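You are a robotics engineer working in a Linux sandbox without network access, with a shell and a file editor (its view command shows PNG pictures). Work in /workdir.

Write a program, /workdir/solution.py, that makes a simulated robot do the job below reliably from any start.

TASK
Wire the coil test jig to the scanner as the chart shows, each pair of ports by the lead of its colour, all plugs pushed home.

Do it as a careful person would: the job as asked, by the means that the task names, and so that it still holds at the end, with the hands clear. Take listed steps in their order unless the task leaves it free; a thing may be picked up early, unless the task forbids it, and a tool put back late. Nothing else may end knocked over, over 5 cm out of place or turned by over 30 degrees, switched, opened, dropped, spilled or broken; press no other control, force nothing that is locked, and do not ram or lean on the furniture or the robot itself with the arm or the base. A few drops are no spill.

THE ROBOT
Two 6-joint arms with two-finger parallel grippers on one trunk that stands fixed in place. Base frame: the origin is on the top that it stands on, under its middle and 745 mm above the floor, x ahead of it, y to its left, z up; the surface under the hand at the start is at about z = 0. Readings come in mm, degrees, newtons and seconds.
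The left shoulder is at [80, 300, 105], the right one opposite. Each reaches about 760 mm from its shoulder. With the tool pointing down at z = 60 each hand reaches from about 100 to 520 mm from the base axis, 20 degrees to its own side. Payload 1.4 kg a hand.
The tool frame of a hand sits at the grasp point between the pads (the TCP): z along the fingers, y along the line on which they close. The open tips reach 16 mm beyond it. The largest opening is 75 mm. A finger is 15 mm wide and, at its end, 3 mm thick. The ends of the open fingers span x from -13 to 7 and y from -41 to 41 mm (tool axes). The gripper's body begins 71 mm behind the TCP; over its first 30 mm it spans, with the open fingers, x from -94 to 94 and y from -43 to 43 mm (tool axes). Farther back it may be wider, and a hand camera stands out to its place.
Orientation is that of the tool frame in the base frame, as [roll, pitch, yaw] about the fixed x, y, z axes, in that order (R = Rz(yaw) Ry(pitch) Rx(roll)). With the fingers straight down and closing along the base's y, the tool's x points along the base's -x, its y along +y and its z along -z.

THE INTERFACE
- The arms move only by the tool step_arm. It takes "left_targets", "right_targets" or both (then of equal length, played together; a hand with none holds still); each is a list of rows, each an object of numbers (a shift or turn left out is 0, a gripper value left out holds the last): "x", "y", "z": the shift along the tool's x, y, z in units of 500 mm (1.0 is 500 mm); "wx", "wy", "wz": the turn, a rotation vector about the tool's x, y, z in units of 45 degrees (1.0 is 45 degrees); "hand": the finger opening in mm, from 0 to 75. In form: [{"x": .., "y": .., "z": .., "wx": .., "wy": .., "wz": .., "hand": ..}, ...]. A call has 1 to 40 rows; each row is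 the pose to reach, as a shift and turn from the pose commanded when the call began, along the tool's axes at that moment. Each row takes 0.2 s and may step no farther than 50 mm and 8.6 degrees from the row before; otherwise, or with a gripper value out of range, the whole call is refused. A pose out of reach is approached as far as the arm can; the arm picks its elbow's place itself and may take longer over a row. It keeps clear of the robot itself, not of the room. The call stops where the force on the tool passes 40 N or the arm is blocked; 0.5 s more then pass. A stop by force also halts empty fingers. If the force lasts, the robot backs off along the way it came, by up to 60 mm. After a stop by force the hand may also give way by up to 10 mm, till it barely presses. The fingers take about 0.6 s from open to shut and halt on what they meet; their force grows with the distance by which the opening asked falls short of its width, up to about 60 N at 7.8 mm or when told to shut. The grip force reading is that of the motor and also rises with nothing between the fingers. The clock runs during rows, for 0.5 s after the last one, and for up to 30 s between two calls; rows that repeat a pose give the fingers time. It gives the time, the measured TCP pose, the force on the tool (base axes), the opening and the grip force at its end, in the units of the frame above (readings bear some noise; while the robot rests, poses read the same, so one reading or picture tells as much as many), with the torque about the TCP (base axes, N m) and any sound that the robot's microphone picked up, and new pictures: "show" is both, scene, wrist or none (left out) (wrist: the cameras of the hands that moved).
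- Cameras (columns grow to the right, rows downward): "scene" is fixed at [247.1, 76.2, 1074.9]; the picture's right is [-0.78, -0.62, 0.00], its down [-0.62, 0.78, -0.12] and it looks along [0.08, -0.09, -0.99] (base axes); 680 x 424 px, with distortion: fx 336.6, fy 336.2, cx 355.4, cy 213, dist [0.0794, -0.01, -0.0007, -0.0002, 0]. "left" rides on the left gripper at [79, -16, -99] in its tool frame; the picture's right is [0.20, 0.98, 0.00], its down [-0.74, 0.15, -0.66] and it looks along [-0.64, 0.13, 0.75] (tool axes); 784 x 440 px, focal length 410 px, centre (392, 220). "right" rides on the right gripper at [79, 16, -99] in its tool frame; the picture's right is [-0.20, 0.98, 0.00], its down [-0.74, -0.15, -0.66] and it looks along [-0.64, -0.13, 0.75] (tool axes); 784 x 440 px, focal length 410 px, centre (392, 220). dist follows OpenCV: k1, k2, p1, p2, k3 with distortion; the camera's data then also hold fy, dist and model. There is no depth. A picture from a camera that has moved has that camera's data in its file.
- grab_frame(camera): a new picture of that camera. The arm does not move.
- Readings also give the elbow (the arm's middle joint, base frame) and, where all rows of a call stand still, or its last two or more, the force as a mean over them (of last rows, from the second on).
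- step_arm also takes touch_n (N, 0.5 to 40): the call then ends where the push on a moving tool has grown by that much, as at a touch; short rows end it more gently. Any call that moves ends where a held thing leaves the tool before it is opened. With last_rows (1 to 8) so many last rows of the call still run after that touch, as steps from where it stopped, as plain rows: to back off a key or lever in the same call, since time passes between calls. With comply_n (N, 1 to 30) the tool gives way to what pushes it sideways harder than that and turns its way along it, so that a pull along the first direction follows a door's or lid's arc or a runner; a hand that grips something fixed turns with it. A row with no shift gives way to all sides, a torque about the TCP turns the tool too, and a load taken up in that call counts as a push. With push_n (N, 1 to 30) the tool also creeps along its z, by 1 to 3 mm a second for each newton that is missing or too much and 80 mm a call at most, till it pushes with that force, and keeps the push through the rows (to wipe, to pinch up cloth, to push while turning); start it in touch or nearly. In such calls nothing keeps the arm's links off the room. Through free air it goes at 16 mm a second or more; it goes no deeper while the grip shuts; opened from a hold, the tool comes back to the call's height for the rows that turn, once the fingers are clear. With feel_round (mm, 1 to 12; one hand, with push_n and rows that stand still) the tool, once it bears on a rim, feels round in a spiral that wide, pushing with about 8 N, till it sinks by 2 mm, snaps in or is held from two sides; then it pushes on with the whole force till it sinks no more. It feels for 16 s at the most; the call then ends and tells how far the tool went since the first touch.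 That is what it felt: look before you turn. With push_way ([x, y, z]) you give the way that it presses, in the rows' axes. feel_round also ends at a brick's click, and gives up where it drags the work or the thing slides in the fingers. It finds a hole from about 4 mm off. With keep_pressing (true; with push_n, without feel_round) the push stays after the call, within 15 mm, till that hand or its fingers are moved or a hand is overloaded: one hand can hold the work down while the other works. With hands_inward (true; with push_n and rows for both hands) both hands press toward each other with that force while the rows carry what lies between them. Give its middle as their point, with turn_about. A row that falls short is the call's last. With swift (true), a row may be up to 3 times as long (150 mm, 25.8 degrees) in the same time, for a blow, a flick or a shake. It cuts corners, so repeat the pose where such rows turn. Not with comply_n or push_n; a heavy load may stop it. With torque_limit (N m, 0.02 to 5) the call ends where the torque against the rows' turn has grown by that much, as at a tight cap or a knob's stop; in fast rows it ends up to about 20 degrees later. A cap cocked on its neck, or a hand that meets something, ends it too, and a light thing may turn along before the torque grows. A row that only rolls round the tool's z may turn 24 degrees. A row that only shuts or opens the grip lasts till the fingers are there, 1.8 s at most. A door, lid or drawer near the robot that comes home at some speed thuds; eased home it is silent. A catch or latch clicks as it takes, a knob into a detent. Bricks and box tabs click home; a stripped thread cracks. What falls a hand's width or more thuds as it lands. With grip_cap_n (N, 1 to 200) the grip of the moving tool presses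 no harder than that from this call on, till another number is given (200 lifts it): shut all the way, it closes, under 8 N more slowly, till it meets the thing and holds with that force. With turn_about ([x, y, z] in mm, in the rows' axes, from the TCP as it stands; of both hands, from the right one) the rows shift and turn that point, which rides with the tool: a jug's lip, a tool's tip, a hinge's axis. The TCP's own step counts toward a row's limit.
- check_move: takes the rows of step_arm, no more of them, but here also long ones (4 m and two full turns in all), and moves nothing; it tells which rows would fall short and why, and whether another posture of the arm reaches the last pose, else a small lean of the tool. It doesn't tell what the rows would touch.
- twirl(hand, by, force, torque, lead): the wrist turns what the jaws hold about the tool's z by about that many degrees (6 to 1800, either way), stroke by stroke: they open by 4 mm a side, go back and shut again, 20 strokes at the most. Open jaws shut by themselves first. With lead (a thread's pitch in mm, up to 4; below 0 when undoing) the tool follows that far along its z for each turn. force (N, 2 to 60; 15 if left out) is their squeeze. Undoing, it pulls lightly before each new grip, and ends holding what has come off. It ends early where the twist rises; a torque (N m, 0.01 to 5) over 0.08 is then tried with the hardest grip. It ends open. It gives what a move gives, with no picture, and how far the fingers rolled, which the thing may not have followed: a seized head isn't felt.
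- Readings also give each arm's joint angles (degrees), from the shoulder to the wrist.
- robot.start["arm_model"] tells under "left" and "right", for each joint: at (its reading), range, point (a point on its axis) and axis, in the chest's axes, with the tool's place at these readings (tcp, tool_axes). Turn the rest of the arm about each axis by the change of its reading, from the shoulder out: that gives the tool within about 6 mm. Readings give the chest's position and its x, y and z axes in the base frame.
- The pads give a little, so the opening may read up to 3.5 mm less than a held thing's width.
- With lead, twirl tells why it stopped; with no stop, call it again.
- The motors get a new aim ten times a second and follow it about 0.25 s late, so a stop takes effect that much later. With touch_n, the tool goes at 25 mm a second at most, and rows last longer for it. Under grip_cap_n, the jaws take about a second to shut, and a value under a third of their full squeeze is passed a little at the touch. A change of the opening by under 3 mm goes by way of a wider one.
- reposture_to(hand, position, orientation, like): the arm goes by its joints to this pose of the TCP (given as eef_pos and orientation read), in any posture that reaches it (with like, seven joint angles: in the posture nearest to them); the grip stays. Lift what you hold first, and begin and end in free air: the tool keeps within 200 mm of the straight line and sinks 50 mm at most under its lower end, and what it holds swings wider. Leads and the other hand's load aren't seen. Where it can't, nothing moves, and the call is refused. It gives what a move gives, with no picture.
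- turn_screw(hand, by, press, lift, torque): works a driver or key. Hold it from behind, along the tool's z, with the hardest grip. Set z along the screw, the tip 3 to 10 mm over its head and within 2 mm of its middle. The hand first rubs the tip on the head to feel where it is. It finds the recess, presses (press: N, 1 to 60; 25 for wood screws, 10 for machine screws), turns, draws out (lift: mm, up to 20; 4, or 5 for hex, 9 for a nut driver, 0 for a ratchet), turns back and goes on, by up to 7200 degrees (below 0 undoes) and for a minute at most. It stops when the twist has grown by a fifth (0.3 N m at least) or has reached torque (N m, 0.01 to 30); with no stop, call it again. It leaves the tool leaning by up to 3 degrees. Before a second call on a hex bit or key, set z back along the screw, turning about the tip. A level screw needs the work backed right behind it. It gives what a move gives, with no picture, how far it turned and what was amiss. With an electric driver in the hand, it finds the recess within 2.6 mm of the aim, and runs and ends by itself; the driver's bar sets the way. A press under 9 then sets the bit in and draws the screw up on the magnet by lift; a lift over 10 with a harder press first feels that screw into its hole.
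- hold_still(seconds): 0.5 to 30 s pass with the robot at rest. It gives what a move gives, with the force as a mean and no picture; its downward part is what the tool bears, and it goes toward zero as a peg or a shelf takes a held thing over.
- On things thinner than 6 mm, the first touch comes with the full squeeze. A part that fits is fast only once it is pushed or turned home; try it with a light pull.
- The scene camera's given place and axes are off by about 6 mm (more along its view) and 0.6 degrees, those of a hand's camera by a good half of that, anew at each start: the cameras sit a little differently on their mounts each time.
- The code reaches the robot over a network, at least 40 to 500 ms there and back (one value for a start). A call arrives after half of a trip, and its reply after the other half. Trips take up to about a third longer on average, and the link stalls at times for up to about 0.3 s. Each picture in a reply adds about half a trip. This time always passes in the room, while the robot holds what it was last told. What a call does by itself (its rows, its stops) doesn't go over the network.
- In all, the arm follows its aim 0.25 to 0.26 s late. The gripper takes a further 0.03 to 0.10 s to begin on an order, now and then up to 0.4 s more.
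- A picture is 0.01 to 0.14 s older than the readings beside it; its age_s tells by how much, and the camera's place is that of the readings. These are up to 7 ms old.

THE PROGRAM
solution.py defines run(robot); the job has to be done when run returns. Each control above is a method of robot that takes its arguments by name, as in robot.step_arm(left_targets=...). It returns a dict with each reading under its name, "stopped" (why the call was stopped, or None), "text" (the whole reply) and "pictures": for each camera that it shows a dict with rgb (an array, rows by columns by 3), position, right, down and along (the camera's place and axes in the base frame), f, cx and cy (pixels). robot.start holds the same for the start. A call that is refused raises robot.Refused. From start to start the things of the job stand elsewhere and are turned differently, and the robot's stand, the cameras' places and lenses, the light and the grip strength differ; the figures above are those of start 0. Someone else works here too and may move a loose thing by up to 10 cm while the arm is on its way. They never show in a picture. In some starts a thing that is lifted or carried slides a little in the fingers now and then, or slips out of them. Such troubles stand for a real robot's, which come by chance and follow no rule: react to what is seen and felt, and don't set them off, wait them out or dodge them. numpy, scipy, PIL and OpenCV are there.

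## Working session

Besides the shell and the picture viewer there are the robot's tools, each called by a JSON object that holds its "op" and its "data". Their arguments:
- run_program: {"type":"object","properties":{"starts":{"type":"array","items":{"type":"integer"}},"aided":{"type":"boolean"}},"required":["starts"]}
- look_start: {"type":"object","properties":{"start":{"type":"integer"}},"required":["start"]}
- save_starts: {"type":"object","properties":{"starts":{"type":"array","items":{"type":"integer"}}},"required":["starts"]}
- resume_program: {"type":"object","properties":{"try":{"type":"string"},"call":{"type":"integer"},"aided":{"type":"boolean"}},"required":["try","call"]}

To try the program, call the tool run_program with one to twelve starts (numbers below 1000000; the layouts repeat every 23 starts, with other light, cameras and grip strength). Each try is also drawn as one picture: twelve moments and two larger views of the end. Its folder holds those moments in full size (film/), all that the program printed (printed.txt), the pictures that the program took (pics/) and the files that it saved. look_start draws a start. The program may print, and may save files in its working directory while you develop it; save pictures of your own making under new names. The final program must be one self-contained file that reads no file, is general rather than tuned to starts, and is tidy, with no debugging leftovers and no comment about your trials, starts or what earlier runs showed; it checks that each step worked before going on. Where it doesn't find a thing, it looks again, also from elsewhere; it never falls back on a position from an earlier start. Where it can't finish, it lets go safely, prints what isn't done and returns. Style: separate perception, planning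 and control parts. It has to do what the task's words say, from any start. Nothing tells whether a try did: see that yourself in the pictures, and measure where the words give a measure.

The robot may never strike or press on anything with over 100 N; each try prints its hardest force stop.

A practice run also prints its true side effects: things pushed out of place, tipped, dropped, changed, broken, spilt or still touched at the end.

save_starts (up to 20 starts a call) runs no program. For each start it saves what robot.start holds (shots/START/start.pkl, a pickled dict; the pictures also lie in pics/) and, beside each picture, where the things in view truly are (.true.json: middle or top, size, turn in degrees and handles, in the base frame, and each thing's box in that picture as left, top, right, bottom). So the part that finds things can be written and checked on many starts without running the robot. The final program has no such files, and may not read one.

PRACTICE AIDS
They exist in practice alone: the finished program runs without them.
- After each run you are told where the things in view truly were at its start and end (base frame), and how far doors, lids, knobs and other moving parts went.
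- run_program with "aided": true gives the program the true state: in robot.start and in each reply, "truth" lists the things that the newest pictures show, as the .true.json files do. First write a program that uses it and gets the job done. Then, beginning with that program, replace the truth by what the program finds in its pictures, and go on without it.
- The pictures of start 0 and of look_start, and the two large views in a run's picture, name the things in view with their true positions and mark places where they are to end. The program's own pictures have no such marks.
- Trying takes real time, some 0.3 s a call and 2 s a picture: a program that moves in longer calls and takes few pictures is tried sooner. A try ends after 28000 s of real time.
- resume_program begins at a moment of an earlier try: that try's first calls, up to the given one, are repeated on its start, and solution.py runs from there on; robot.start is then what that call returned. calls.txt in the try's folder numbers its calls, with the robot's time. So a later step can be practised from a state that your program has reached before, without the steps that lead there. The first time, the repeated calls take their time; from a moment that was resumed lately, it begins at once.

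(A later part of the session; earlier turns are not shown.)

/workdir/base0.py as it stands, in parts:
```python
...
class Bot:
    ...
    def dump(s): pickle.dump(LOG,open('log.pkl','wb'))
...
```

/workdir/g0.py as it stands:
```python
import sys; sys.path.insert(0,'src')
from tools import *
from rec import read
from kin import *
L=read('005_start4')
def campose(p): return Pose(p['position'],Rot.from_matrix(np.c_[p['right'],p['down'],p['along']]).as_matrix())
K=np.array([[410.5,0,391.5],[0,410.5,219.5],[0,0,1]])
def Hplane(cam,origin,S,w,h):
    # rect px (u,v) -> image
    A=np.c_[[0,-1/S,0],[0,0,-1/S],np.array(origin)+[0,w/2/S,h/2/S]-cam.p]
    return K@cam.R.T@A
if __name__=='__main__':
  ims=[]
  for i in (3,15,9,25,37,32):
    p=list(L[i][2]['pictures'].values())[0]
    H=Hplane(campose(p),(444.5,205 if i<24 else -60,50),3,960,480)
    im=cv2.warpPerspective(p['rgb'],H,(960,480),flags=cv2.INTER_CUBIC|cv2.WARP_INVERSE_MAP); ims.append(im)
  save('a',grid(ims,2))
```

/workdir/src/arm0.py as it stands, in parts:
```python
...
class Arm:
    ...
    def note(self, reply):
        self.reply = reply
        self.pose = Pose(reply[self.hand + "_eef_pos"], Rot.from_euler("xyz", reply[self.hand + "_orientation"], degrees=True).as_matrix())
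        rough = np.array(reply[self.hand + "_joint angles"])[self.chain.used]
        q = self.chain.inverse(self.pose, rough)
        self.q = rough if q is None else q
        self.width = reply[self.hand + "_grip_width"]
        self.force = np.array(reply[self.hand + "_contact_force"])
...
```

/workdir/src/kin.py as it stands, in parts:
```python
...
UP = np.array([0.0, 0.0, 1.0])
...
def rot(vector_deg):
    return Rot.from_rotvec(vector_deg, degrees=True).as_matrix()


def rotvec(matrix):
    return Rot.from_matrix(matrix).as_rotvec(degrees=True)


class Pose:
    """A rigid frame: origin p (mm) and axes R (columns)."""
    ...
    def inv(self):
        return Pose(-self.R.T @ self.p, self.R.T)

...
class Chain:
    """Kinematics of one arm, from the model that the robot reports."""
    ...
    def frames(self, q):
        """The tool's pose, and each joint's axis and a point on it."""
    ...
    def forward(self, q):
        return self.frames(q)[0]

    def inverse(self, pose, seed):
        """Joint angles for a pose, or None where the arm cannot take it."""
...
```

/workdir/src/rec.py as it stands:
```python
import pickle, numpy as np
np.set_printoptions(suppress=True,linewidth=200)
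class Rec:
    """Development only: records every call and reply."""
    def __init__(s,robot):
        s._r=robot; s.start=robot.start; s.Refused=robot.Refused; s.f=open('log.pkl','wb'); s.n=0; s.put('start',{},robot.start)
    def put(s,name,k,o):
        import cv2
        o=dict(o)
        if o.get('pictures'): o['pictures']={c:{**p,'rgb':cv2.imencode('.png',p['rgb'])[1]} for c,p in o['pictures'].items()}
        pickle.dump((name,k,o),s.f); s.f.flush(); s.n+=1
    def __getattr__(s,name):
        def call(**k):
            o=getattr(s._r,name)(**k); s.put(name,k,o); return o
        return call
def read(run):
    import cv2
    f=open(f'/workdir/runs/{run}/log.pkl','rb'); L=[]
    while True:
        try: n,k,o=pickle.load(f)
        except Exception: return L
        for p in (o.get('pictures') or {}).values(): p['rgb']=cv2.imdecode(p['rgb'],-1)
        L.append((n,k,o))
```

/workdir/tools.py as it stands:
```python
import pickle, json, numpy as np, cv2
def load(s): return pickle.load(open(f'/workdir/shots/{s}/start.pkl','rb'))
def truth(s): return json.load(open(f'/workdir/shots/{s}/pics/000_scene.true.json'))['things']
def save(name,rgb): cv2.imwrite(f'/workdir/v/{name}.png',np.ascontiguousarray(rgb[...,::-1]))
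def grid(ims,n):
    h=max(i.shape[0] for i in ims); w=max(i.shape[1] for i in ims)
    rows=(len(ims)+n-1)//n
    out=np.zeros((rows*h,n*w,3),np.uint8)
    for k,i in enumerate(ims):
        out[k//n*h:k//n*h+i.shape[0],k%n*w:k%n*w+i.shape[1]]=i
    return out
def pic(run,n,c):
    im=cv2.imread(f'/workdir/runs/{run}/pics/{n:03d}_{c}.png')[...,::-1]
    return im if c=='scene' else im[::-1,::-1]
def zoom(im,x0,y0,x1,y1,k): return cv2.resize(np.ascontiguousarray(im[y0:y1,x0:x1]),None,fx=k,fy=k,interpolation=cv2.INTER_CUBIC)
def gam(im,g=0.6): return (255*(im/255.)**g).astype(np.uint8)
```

View /workdir/v/a.png

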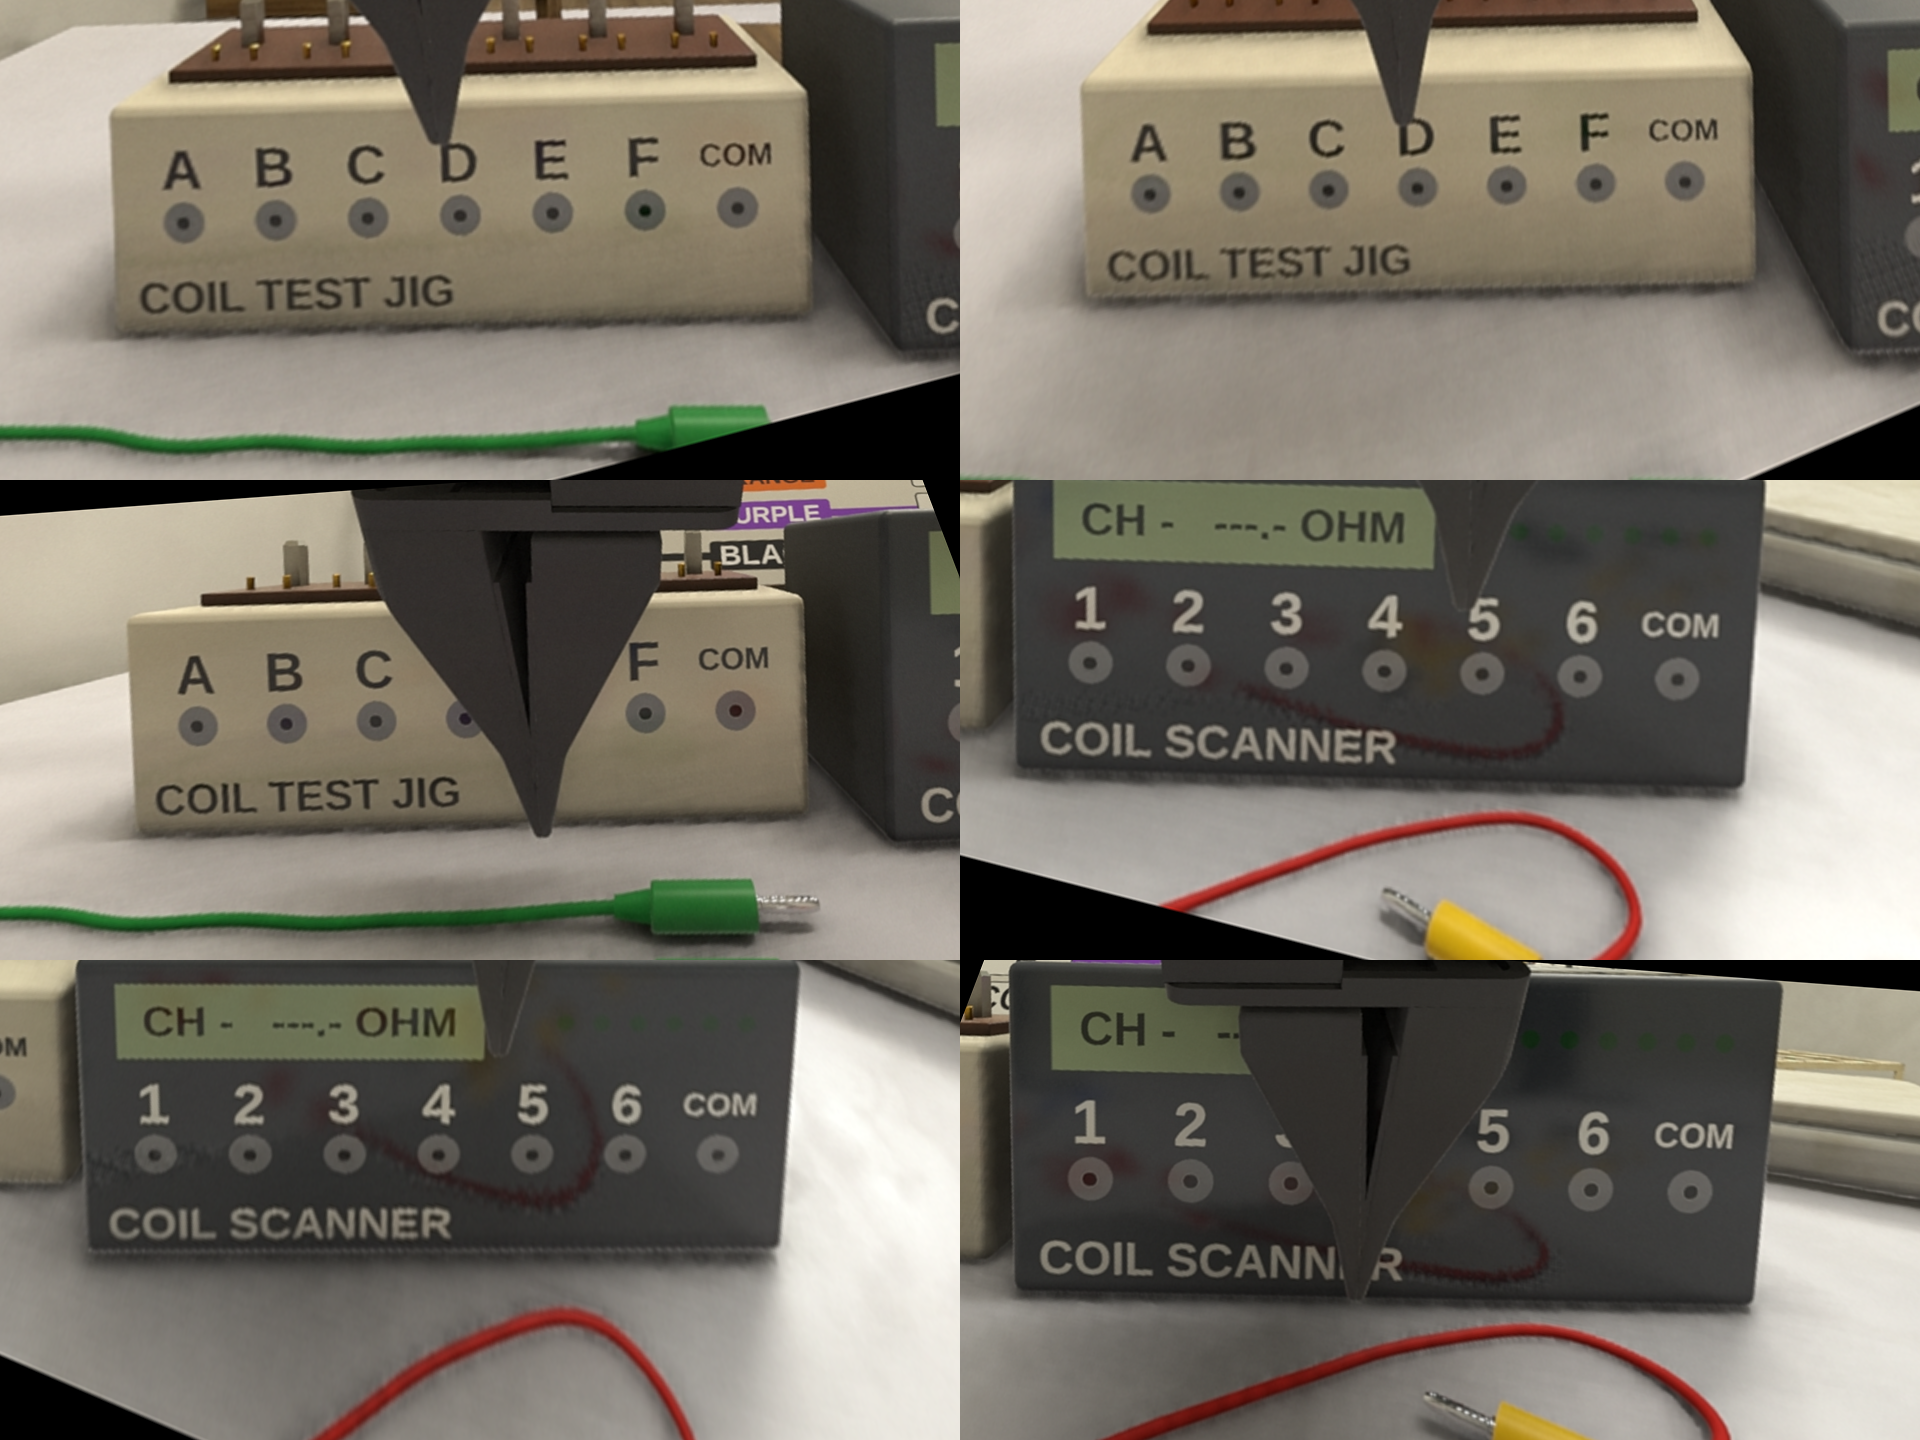

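```bash
cd /workdir; cat > g1.py <<'E'
from g0 import *
from scipy.optimize import least_squares
from scipy.sparse import lil_matrix
np.set_printoptions(precision=2,suppress=True,linewidth=200)
S=3;W,Hh=1080,600
def rect(p,cam,org): return cv2.warpPerspective(cv2.cvtColor(p['rgb'],cv2.COLOR_RGB2GRAY).astype(np.float32),Hplane(cam,org,S,W,Hh),(W,Hh),flags=cv2.INTER_CUBIC|cv2.WARP_INVERSE_MAP)
def sub(m):
    _,v,_,(x,y)=cv2.minMaxLoc(m)
    if not(0<x<m.shape[1]-1 and 0<y<m.shape[0]-1): return 0,None
    f=lambda a,b,c:.5*(a-c)/(a-2*b+c)
    return v,np.array([x+f(*m[y,x-1:x+2]),y+f(*m[y-1:y+2,x])])
def proj(cam,P):
    c=cam.inv()(P); return c[:,:2]/c[:,2:]*410.5+[391.5,219.5]
def to3(uv,org): return np.c_[np.full(len(uv),org[0]),org[1]-(uv[:,0]-W/2)/S,org[2]-(uv[:,1]-Hh/2)/S]
def run(ref,ids,org,rings,others):
    pics={i:list(L[i][2]['pictures'].values())[0] for i in ids}
    cams={i:campose(p) for i,p in pics.items()}; read_={i:c for i,c in cams.items()}
    P=to3(np.array(rings+others,float)+60,org)
    for it in range(5):
        T=rect(pics[ref],cams[ref],org); obs=[]
        uv=np.c_[(org[1]-P[:,1])*S+W/2,(org[2]-P[:,2])*S+Hh/2]
        if it>0:
          yy,xx=np.mgrid[-30:31,-30:31]; rr=np.hypot(xx,yy)/S
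          sg=1 if ref>24 else -1
          ring=(np.clip((7.2-rr)*3+.5,0,1)*sg-np.clip((2.3-rr)*3+.5,0,1)*.7).astype(np.float32)
          for k in range(7):
            v,d=sub(cv2.matchTemplate(cv2.getRectSubPix(T,(81,81),tuple(uv[k])),ring,cv2.TM_CCOEFF_NORMED)); uv[k]+=d-10
          P=to3(uv,org)
        for i in ids:
            I=rect(pics[i],cams[i],org); off=np.zeros(2)
            if it==0:
                maps=[cv2.dilate(cv2.matchTemplate(cv2.getRectSubPix(I,(241,241),tuple(u)),cv2.getRectSubPix(T,(61,61),tuple(u)),cv2.TM_CCOEFF_NORMED),np.ones((15,15))).clip(0.5,1) for u in uv]
                off=np.array(cv2.minMaxLoc(cv2.GaussianBlur(sum(maps),(0,0),3))[3])-90.
            r=24 if it<2 else 8
            for k,u in enumerate(uv):
                v,d=sub(cv2.matchTemplate(cv2.getRectSubPix(I,(61+2*r,)*2,tuple(u+off)),cv2.getRectSubPix(T,(61,61),tuple(u)),cv2.TM_CCOEFF_NORMED))
                if v>(0.8 if it<2 else .9): obs.append((ids.index(i),k,*proj(cams[i],to3((u+off+d-r)[None],org))[0]))
        obs=np.array(obs); n=len(ids)
        def unpack(x):
            cs=[Pose(read_[i].p+x[6*a:6*a+3],rot(x[6*a+3:6*a+6])@read_[i].R) for a,i in enumerate(ids)]
            return cs,np.c_[np.full(len(P),org[0]),x[6*n:].reshape(-1,2)]
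        def res(x):
            cs,Q=unpack(x); r=[]
            for a,c in enumerate(cs):
                o=obs[obs[:,0]==a]; r+=[(proj(c,Q[o[:,1].astype(int)])-o[:,2:]).ravel(),x[6*a:6*a+6]*0.002]
            r+=[[Q[0,2]-Q[6,2],Q[0,1]-Q[6,1]-6*PITCH,Q[3,1]-org[1],Q[3,2]-ZP]]
            return np.concatenate(r)
        x0=np.r_[np.concatenate([np.r_[cams[i].p-read_[i].p,rotvec(cams[i].R@read_[i].R.T)] for i in ids]),P[:,1:].ravel()]
        s=least_squares(res,x0,loss='soft_l1',f_scale=.5 if it else 3,max_nfev=60)
        cs,P=unpack(s.x); cams=dict(zip(ids,cs)); print(it,len(obs),np.median(abs(s.fun)))
    print((P-[org[0],org[1],ZP])[:,1:].T)
    for a,i in enumerate(ids):
        h='left' if i<24 else 'right'; o=L[i][2]; E=cams[i]@read_[i].inv(); tcp=np.array(o[h+'_eef_pos'])
        print(i,int((obs[:,0]==a).sum()),'cam',cams[i].p-read_[i].p,'tcp',E(tcp)-tcp,'rot',rotvec(E.R),o[h+'_joint angles'])
    return cams,pics
PITCH=34;ZP=42
cs,ps=run(25,[25,26,27,28,29,30,31,32,33,34,35,36,37,38],(444.5,-60,50),[(130+98*i,183+2.6*i) for i in range(7)],[(130+98*i,130+2.6*i) for i in range(7)]+[(110+50*i,259+i) for i in range(7)]+[(140,42),(200,42),(290,46),(360,47),(420,48)])
a=[cv2.warpPerspective(ps[i]['rgb'],Hplane(cs[i],(444.5,-60,50),3,960,480),(960,480),flags=cv2.INTER_CUBIC|cv2.WARP_INVERSE_MAP) for i in (27,37)]
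PITCH=30
cj,pj=run(3,[3,4,5,6,7,8,9,10,11,12,13,14,15,16],(444.5,205,50),[(184+92.3*i,222-2.3*i) for i in range(7)],[(184+92.3*i,170-2.6*i) for i in range(7)]+[(165+52*i,297-i) for i in range(6)])
a+=[cv2.warpPerspective(pj[i]['rgb'],Hplane(cj[i],(444.5,205,50),3,960,480),(960,480),flags=cv2.INTER_CUBIC|cv2.WARP_INVERSE_MAP) for i in (9,15)]
save('a',grid(a,2))
pickle.dump({i:(c.p,c.R) for i,c in {**cs,**cj}.items()},open('cams4.pkl','wb'))
E
time python3 g1.py
```

```text
0 277 0.032898118402750254
1 277 0.021268961009170084
2 270 0.019904597038475913
3 270 0.019867416899700174
4 270 0.019845407404346815
[[ 102.     68.08   34.      0.    -34.03  -68.01 -102.    102.03   68.22   34.35    0.49  -32.83  -67.34 -101.04  109.08   91.59   73.97   56.61   39.13   21.64    4.19   98.49   78.17   47.34
    23.3     2.78]
 [  -0.05   -0.02    0.03   -0.     -0.01   -0.03   -0.05   18.45   18.78   18.75   18.65   19.04   18.88   19.    -28.31  -28.16  -28.03  -27.91  -27.76  -27.75  -27.43   49.99   50.27   49.77
    50.39   50.67]]
25 26 cam [  0.02 -14.08  -1.43] tcp [ -3.14 -15.65  -9.97] rot [-1.73  4.31 -0.16] [49.1, 4.0, 0.0, 97.8, 54.0, 115.5, 43.0]
26 25 cam [  1.17 -16.22  -5.58] tcp [ -0.25 -16.86 -13.75] rot [-2.45  4.05  0.11] [57.4, -4.2, 0.0, 115.9, 40.7, 126.0, 48.0]
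27 23 cam [ -0.2  -13.11  -1.53] tcp [ -3.1  -14.65  -9.44] rot [-1.76  4.04 -0.14] [48.5, 5.1, 0.0, 110.4, 40.5, 115.8, 43.1]
28 12 cam [  3.12 -15.51  -1.02] tcp [ -0.47 -18.58  -8.27] rot [-2.31  3.91 -0.51] [54.3, 20.3, 0.0, 94.6, 46.5, 113.9, 50.1]
29 17 cam [ -1.71 -10.11   0.2 ] tcp [ -5.78 -11.2   -8.65] rot [-0.79  4.5  -0.19] [37.1, -2.6, 0.0, 121.7, 36.3, 107.7, 33.4]
30 11 cam [-2.61 -8.47  1.4 ] tcp [-6.72 -8.6  -7.69] rot [ 0.02  4.51 -0.08] [27.5, 6.5, 0.0, 114.8, 31.9, 103.3, 24.5]
31 17 cam [  0.13 -12.5    1.01] tcp [ -3.97 -13.46  -7.87] rot [-0.69  4.49 -0.17] [36.7, 13.5, 0.0, 106.0, 35.9, 107.3, 32.6]
32 18 cam [  1.32 -13.8    0.54] tcp [ -2.66 -15.46  -7.97] rot [-1.33  4.38 -0.23] [43.8, 21.8, 0.0, 95.0, 40.6, 110.0, 39.4]
33 17 cam [  2.77 -14.65  -0.74] tcp [ -1.03 -17.    -8.63] rot [-1.87  4.14 -0.33] [49.5, 31.7, 0.0, 79.8, 47.7, 112.0, 45.1]
34 17 cam [ -0.02 -12.95   0.26] tcp [ -4.11 -14.47  -9.18] rot [-1.35  4.52 -0.14] [41.5, 10.1, 0.0, 108.6, 34.5, 103.0, 23.8]
35 18 cam [  1.13 -12.11   0.02] tcp [ -3.   -14.07  -7.01] rot [-1.27  4.28 -0.45] [44.6, 16.1, 0.0, 99.7, 48.2, 115.6, 55.4]
36 21 cam [ 1.67 -9.32  5.47] tcp [ -4.58 -12.15  -1.62] rot [-1.06  4.31 -0.79] [38.5, 21.5, 0.0, 83.7, 63.2, 99.2, 37.8]
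37 26 cam [ 0.92 -8.94  5.41] tcp [ -5.27 -11.21  -1.77] rot [-0.8   4.31 -0.67] [36.7, 28.1, 0.0, 57.6, 82.0, 98.6, 35.7]
38 22 cam [  2.63 -16.29  -3.01] tcp [ -0.25 -18.68 -10.65] rot [-2.88  4.   -0.16] [60.9, 29.7, 0.0, 70.1, 60.8, 119.4, 55.2]
0 216 0.028883597301103237
1 216 0.02253478494684706
2 204 0.019217019284534072
3 204 0.019425562850699407
4 204 0.01944935742980647
[[ 90.05  60.06  29.97   0.   -29.98 -59.99 -89.95  89.26  59.14  29.27  -1.01 -30.83 -60.73 -90.47  97.04  79.98  63.15  46.21  29.08  12.17]
 [  0.03   0.04   0.03   0.    -0.02  -0.04   0.03  17.31  17.33  17.27  17.41  17.3   17.45  17.32 -24.15 -24.17 -24.44 -24.55 -24.72 -24.83]]
3 20 cam [  8.05 -11.44 -17.08] tcp [  7.43  -9.52 -18.26] rot [1.75 0.79 0.36] [24.2, -17.8, 0.0, 117.6, 48.0, 102.9, 19.7]
4 19 cam [ 12.57 -11.26 -11.9 ] tcp [ 12.13  -9.38 -13.33] rot [2.14 0.94 0.58] [31.6, -32.5, 0.0, 136.9, 35.5, 111.3, 23.6]
5 15 cam [  7.63 -11.79  -9.57] tcp [  7.02  -9.86 -10.65] rot [1.81 0.78 0.37] [24.4, -16.5, 0.0, 130.8, 33.4, 103.9, 20.3]
6 10 cam [  6.35 -22.08  -7.29] tcp [  5.42 -19.95  -8.7 ] rot [1.19 0.88 0.56] [6.4, -16.7, 0.0, 134.4, 33.1, 93.4, 6.0]
7 13 cam [10.22 -1.98 -9.02] tcp [ 9.79  0.41 -9.27] rot [2.06 0.41 0.34] [36.8, -3.6, 0.0, 122.5, 36.3, 107.0, 32.3]
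8 15 cam [ 1.93  0.09 -7.52] tcp [ 1.41  2.24 -8.05] rot [2.08 0.56 0.23] [33.0, 10.2, 0.0, 110.4, 33.4, 105.8, 29.2]
9 15 cam [ 0.95 -7.79 -7.31] tcp [ 0.07 -5.52 -8.61] rot [1.8  0.91 0.38] [23.5, 3.7, 0.0, 118.3, 30.5, 101.4, 20.8]
10 11 cam [ -0.05 -16.05  -6.82] tcp [ -1.08 -14.06  -8.6 ] rot [1.41 1.08 0.39] [12.4, -0.7, 0.0, 122.9, 28.8, 95.9, 11.0]
11 10 cam [ -1.26 -24.    -7.05] tcp [ -2.33 -22.06  -8.9 ] rot [0.99 1.07 0.55] [0.6, -2.3, 0.0, 124.4, 28.4, 90.5, 1.1]
12 10 cam [ 4.2  -6.93 -7.91] tcp [ 3.25 -5.39 -8.6 ] rot [1.62 1.04 0.11] [23.0, -3.5, 0.0, 122.6, 36.5, 107.6, 33.1]
13 15 cam [  3.83 -16.17  -7.96] tcp [  3.23 -13.82 -10.08] rot [1.6  0.86 0.5 ] [17.8, -6.9, 0.0, 126.3, 30.5, 91.5, 2.9]
14 13 cam [  2.71 -12.66 -14.42] tcp [  1.94 -11.25 -15.13] rot [ 1.27  0.62 -0.15] [17.5, 5.6, 0.0, 103.9, 56.3, 94.8, 16.8]
15 20 cam [  0.31 -12.66 -22.54] tcp [ -0.53 -10.58 -23.2 ] rot [1.46 0.62 0.09] [16.5, 10.1, 0.0, 82.6, 72.7, 94.1, 16.0]
16 18 cam [ 11.72   5.74 -14.44] tcp [ 11.53   7.87 -14.17] rot [2.43 0.19 0.25] [47.3, 1.3, 0.0, 107.5, 46.1, 114.1, 40.8]
real	0m8.557s
user	0m13.135s
sys	0m0.197s
```

View /workdir/v/a.png

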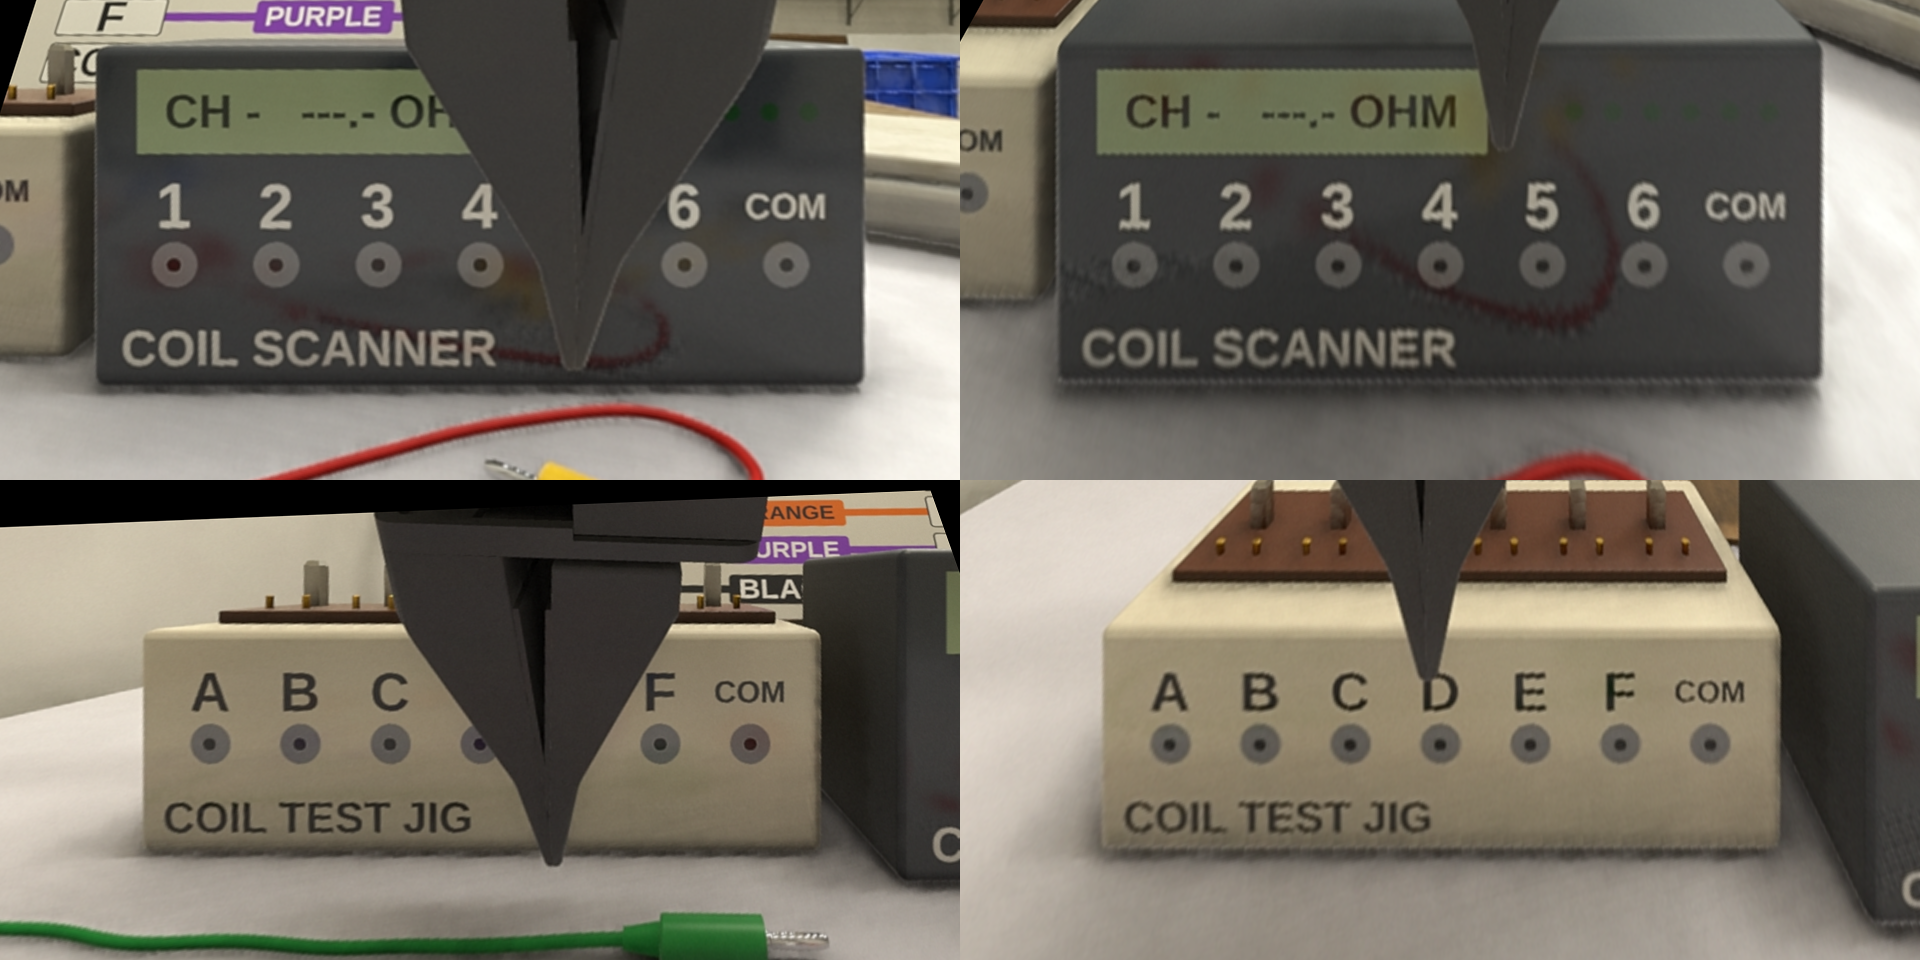

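```bash
cd /workdir; sed -i 's/^PITCH=34;ZP=42/PITCH=34.67;ZP=40/; s/^PITCH=30$/PITCH=34.67/' g1.py; python3 g1.py | grep -A3 '^\[\['; cat > g2.py <<'E'
from g0 import *
from scipy.optimize import least_squares
np.set_printoptions(precision=2,suppress=True,linewidth=200)
C={i:Pose(*v) for i,v in pickle.load(open('cams4.pkl','rb')).items()}
st=L[0][2]
for h,ids in (('left',range(3,17)),('right',range(25,39))):
    ch=Chain(st['arm_model'][h],np.array([0,0,105.])); D=[]
    for i in ids:
        o=L[i][2]; T=Pose(o[h+'_eef_pos'],Rot.from_euler('xyz',o[h+'_orientation'],degrees=True).as_matrix())
        q=ch.inverse(T,np.array(o[h+'_joint angles'])[ch.used]); D.append((q,T.inv()@campose(o['pictures'][h]),C[i]))
    M=Pose(np.mean([d[1].p for d in D],0),D[0][1].R)
    for use in (0,1):
      def res(x):
        r=[]
        B=Pose([x[12],x[13],0],rot([0,0,x[14]]))
        for q,m,c in D:
            T,ax,pt=ch.frames(q)
            tq=np.cross(T.p-60*T.R[:,2]-pt,-UP); tq=(tq*ax).sum(1)/300
            P=ch.forward(q+x[:6]+use*x[15:21]*tq)@M@Pose(x[6:9],rot(x[9:12])); c=Pose([444.5,0,0])@B@Pose([-444.5,0,0])@c
            r+=[(P.p-c.p)/.7,rotvec(P.R@c.R.T)/.15]
        return np.concatenate(r+[x[:6]/2,x[6:9]/2,x[9:12]/.4,x[12:14]/(100 if h=='left' else .5),x[14:15]/.3,x[15:]/2])
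      s=least_squares(res,np.zeros(21)); print(h,s.x); r=s.fun[:6*len(D)].reshape(-1,6)*([.7]*3+[.15]*3); print(r.std(0),abs(r).max(0))
E
python3 g2.py
```

```text
[[ 104.     69.43   34.66    0.    -34.71  -69.36 -104.02  104.02   69.54   35.      0.5   -33.48  -68.67 -103.02  111.2    93.37   75.42   57.71   39.89   22.06    4.27  100.41   79.68   48.27
    23.75    2.85]
 [  -0.05   -0.01    0.03    0.     -0.01   -0.02   -0.05   18.8    19.14   19.09   19.     19.4    19.24   19.35  -28.87  -28.71  -28.58  -28.46  -28.31  -28.28  -27.97   50.96   51.24   50.73
    51.36   51.67]]
--
[[ 104.08   69.49   34.72    0.    -34.62  -69.31 -103.94  103.23   68.42   33.83   -1.01  -35.55  -70.16 -104.59  112.16   92.46   73.04   53.33   33.54   14.11]
 [  -0.01   -0.01   -0.      0.     -0.07   -0.09   -0.01   19.89   19.92   19.88   19.9    19.86   20.04   19.94  -27.97  -27.98  -28.34  -28.45  -28.67  -28.83]]
3 20 cam [-28.04 -15.27   0.36] tcp [-28.59 -13.49  -0.68] rot [1.73 0.71 0.3 ] [24.2, -17.8, 0.0, 117.6, 48.0, 102.9, 19.7]
4 20 cam [-28.4  -14.82  -2.13] tcp [-28.77 -13.14  -3.28] rot [2.12 0.81 0.5 ] [31.6, -32.5, 0.0, 136.9, 35.5, 111.3, 23.6]
left [-0.84  0.44 -0.34  1.54  0.52 -0.88 -0.91 -1.4  -2.57 -0.67 -0.03  0.15 22.79 20.73 -0.02  0.    0.    0.    0.    0.    0.  ]
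[0.96 0.91 0.78 0.12 0.14 0.12] [2.24 1.56 1.97 0.23 0.25 0.22]
left [-0.78 -0.51 -3.56  1.68  0.74 -0.87 -0.71 -1.24 -0.07 -0.45 -0.09  0.06 25.44 21.27 -0.02  0.    1.    3.11 -0.13 -0.08 -0.04]
[0.49 0.65 0.77 0.11 0.08 0.12] [0.94 1.23 1.63 0.18 0.16 0.22]
right [-2.08  0.57  0.12  3.65 -2.36  0.38  2.5  -2.22 -3.21 -0.36  0.13 -0.18 -1.01 -0.27 -1.21  0.    0.    0.    0.    0.    0.  ]
[1.13 0.98 1.42 0.12 0.14 0.08] [1.96 1.8  3.79 0.22 0.21 0.17]
right [-1.66  0.44 -4.81  3.98 -2.03  0.37  1.19 -0.73 -1.13 -0.12  0.13 -0.02 -0.65 -0.12 -0.91  0.    0.11  5.24 -3.03  0.99 -0.01]
[1.03 0.89 0.98 0.13 0.1  0.07] [1.76 1.29 2.17 0.2  0.23 0.15]
```

View /workdir/v/a.png

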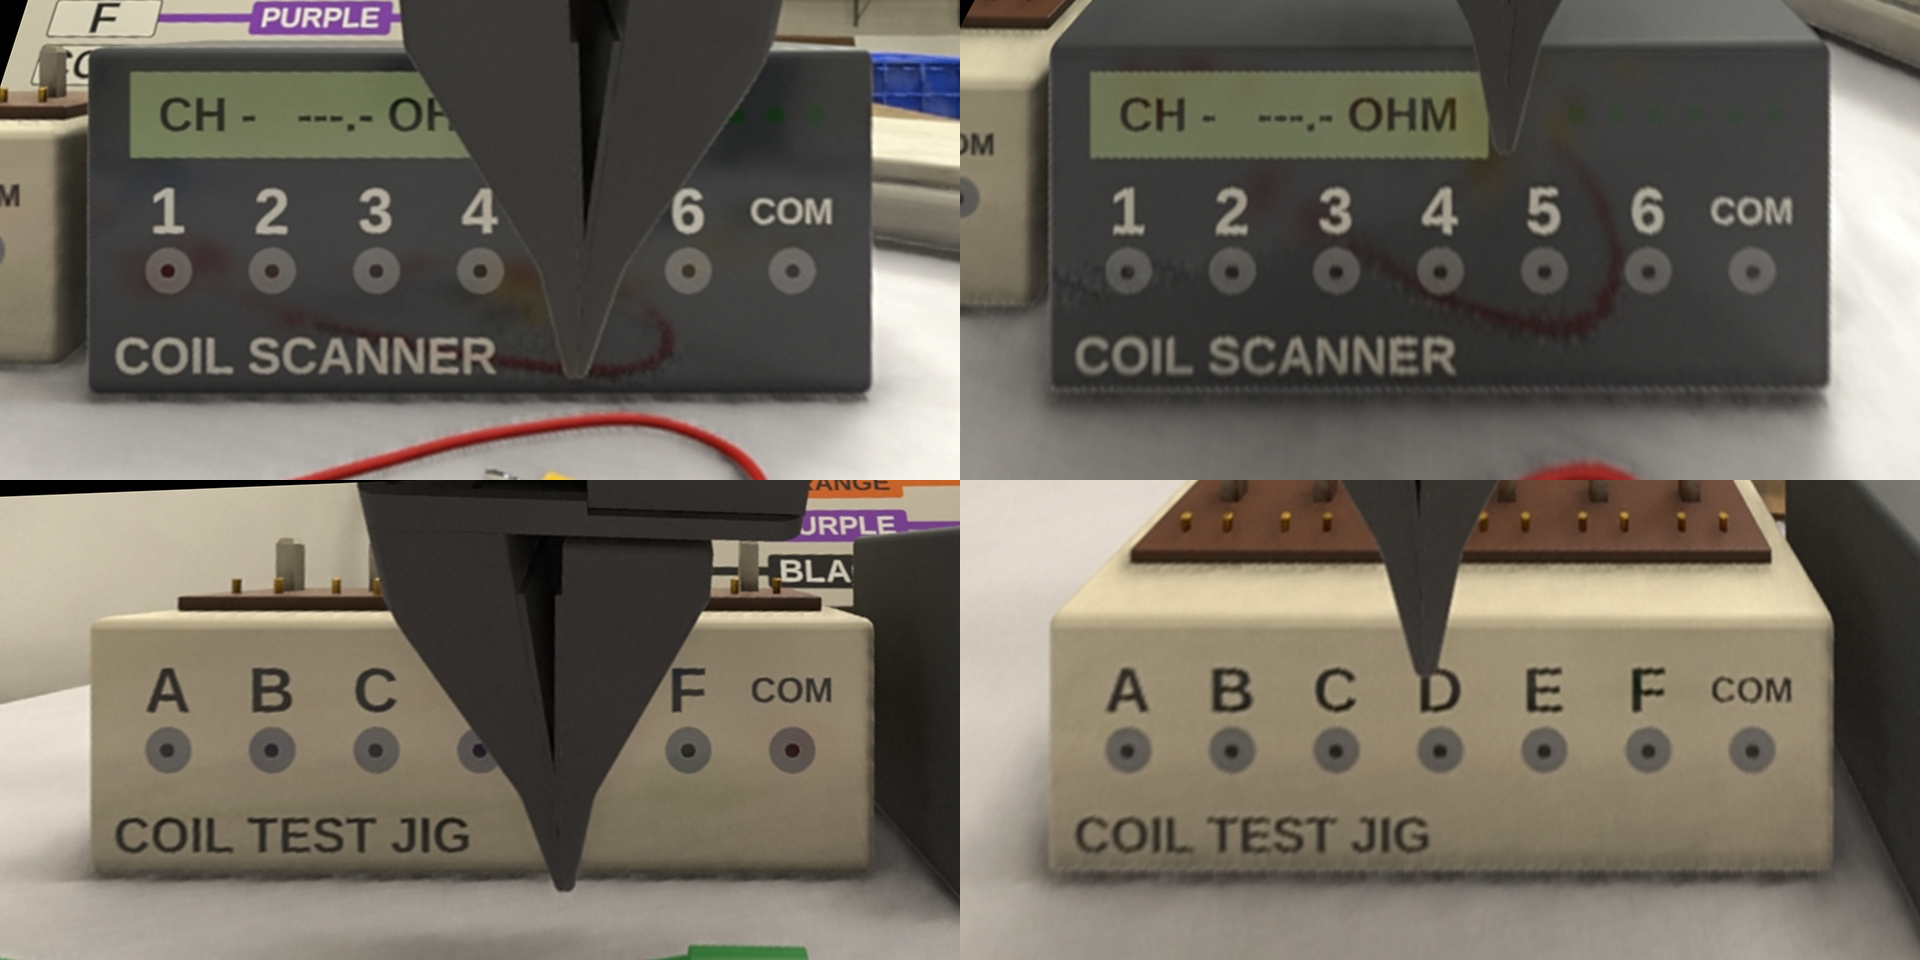

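```bash
cd /workdir; cat > g3.py <<'E'
from g0 import *
np.set_printoptions(precision=2,suppress=True,linewidth=200)
C={i:Pose(*v) for i,v in pickle.load(open('cams4.pkl','rb')).items()}
ims=[]
for i,org in ((9,(360,116,6)),(10,(375,116,6)),(8,(360,116,6)),(32,(370,-76,6))):
    p=list(L[i][2]['pictures'].values())[0]; cam=C[i]; S=10; w,h=900,600
    A=np.c_[[0,-1/S,0],[-1/S,0,0],np.array(org)+[h/2/S,w/2/S,0]-cam.p]
    im=cv2.warpPerspective(p['rgb'],K@cam.R.T@A,(w,h),flags=cv2.INTER_CUBIC|cv2.WARP_INVERSE_MAP)
    ims.append(im)
save('a',grid(ims,2))
z=[]
for s,c in ((1,'left'),(2,'left'),(5,'left')):
    im=load(s)['pictures'][c]['rgb'][::-1,::-1]; z+=[gam(zoom(im,240,200,320,290,6)),gam(zoom(im,475,230,555,320,6))]
z+=[gam(zoom(L[9][2]['pictures']['left']['rgb'][::-1,::-1],340,210,420,300,6)),gam(zoom(L[22][2]['pictures']['left']['rgb'][::-1,::-1],345,210,445,300,5))]
save('b',grid(z,4))
E
python3 g3.py
```

```text
(no output)
```

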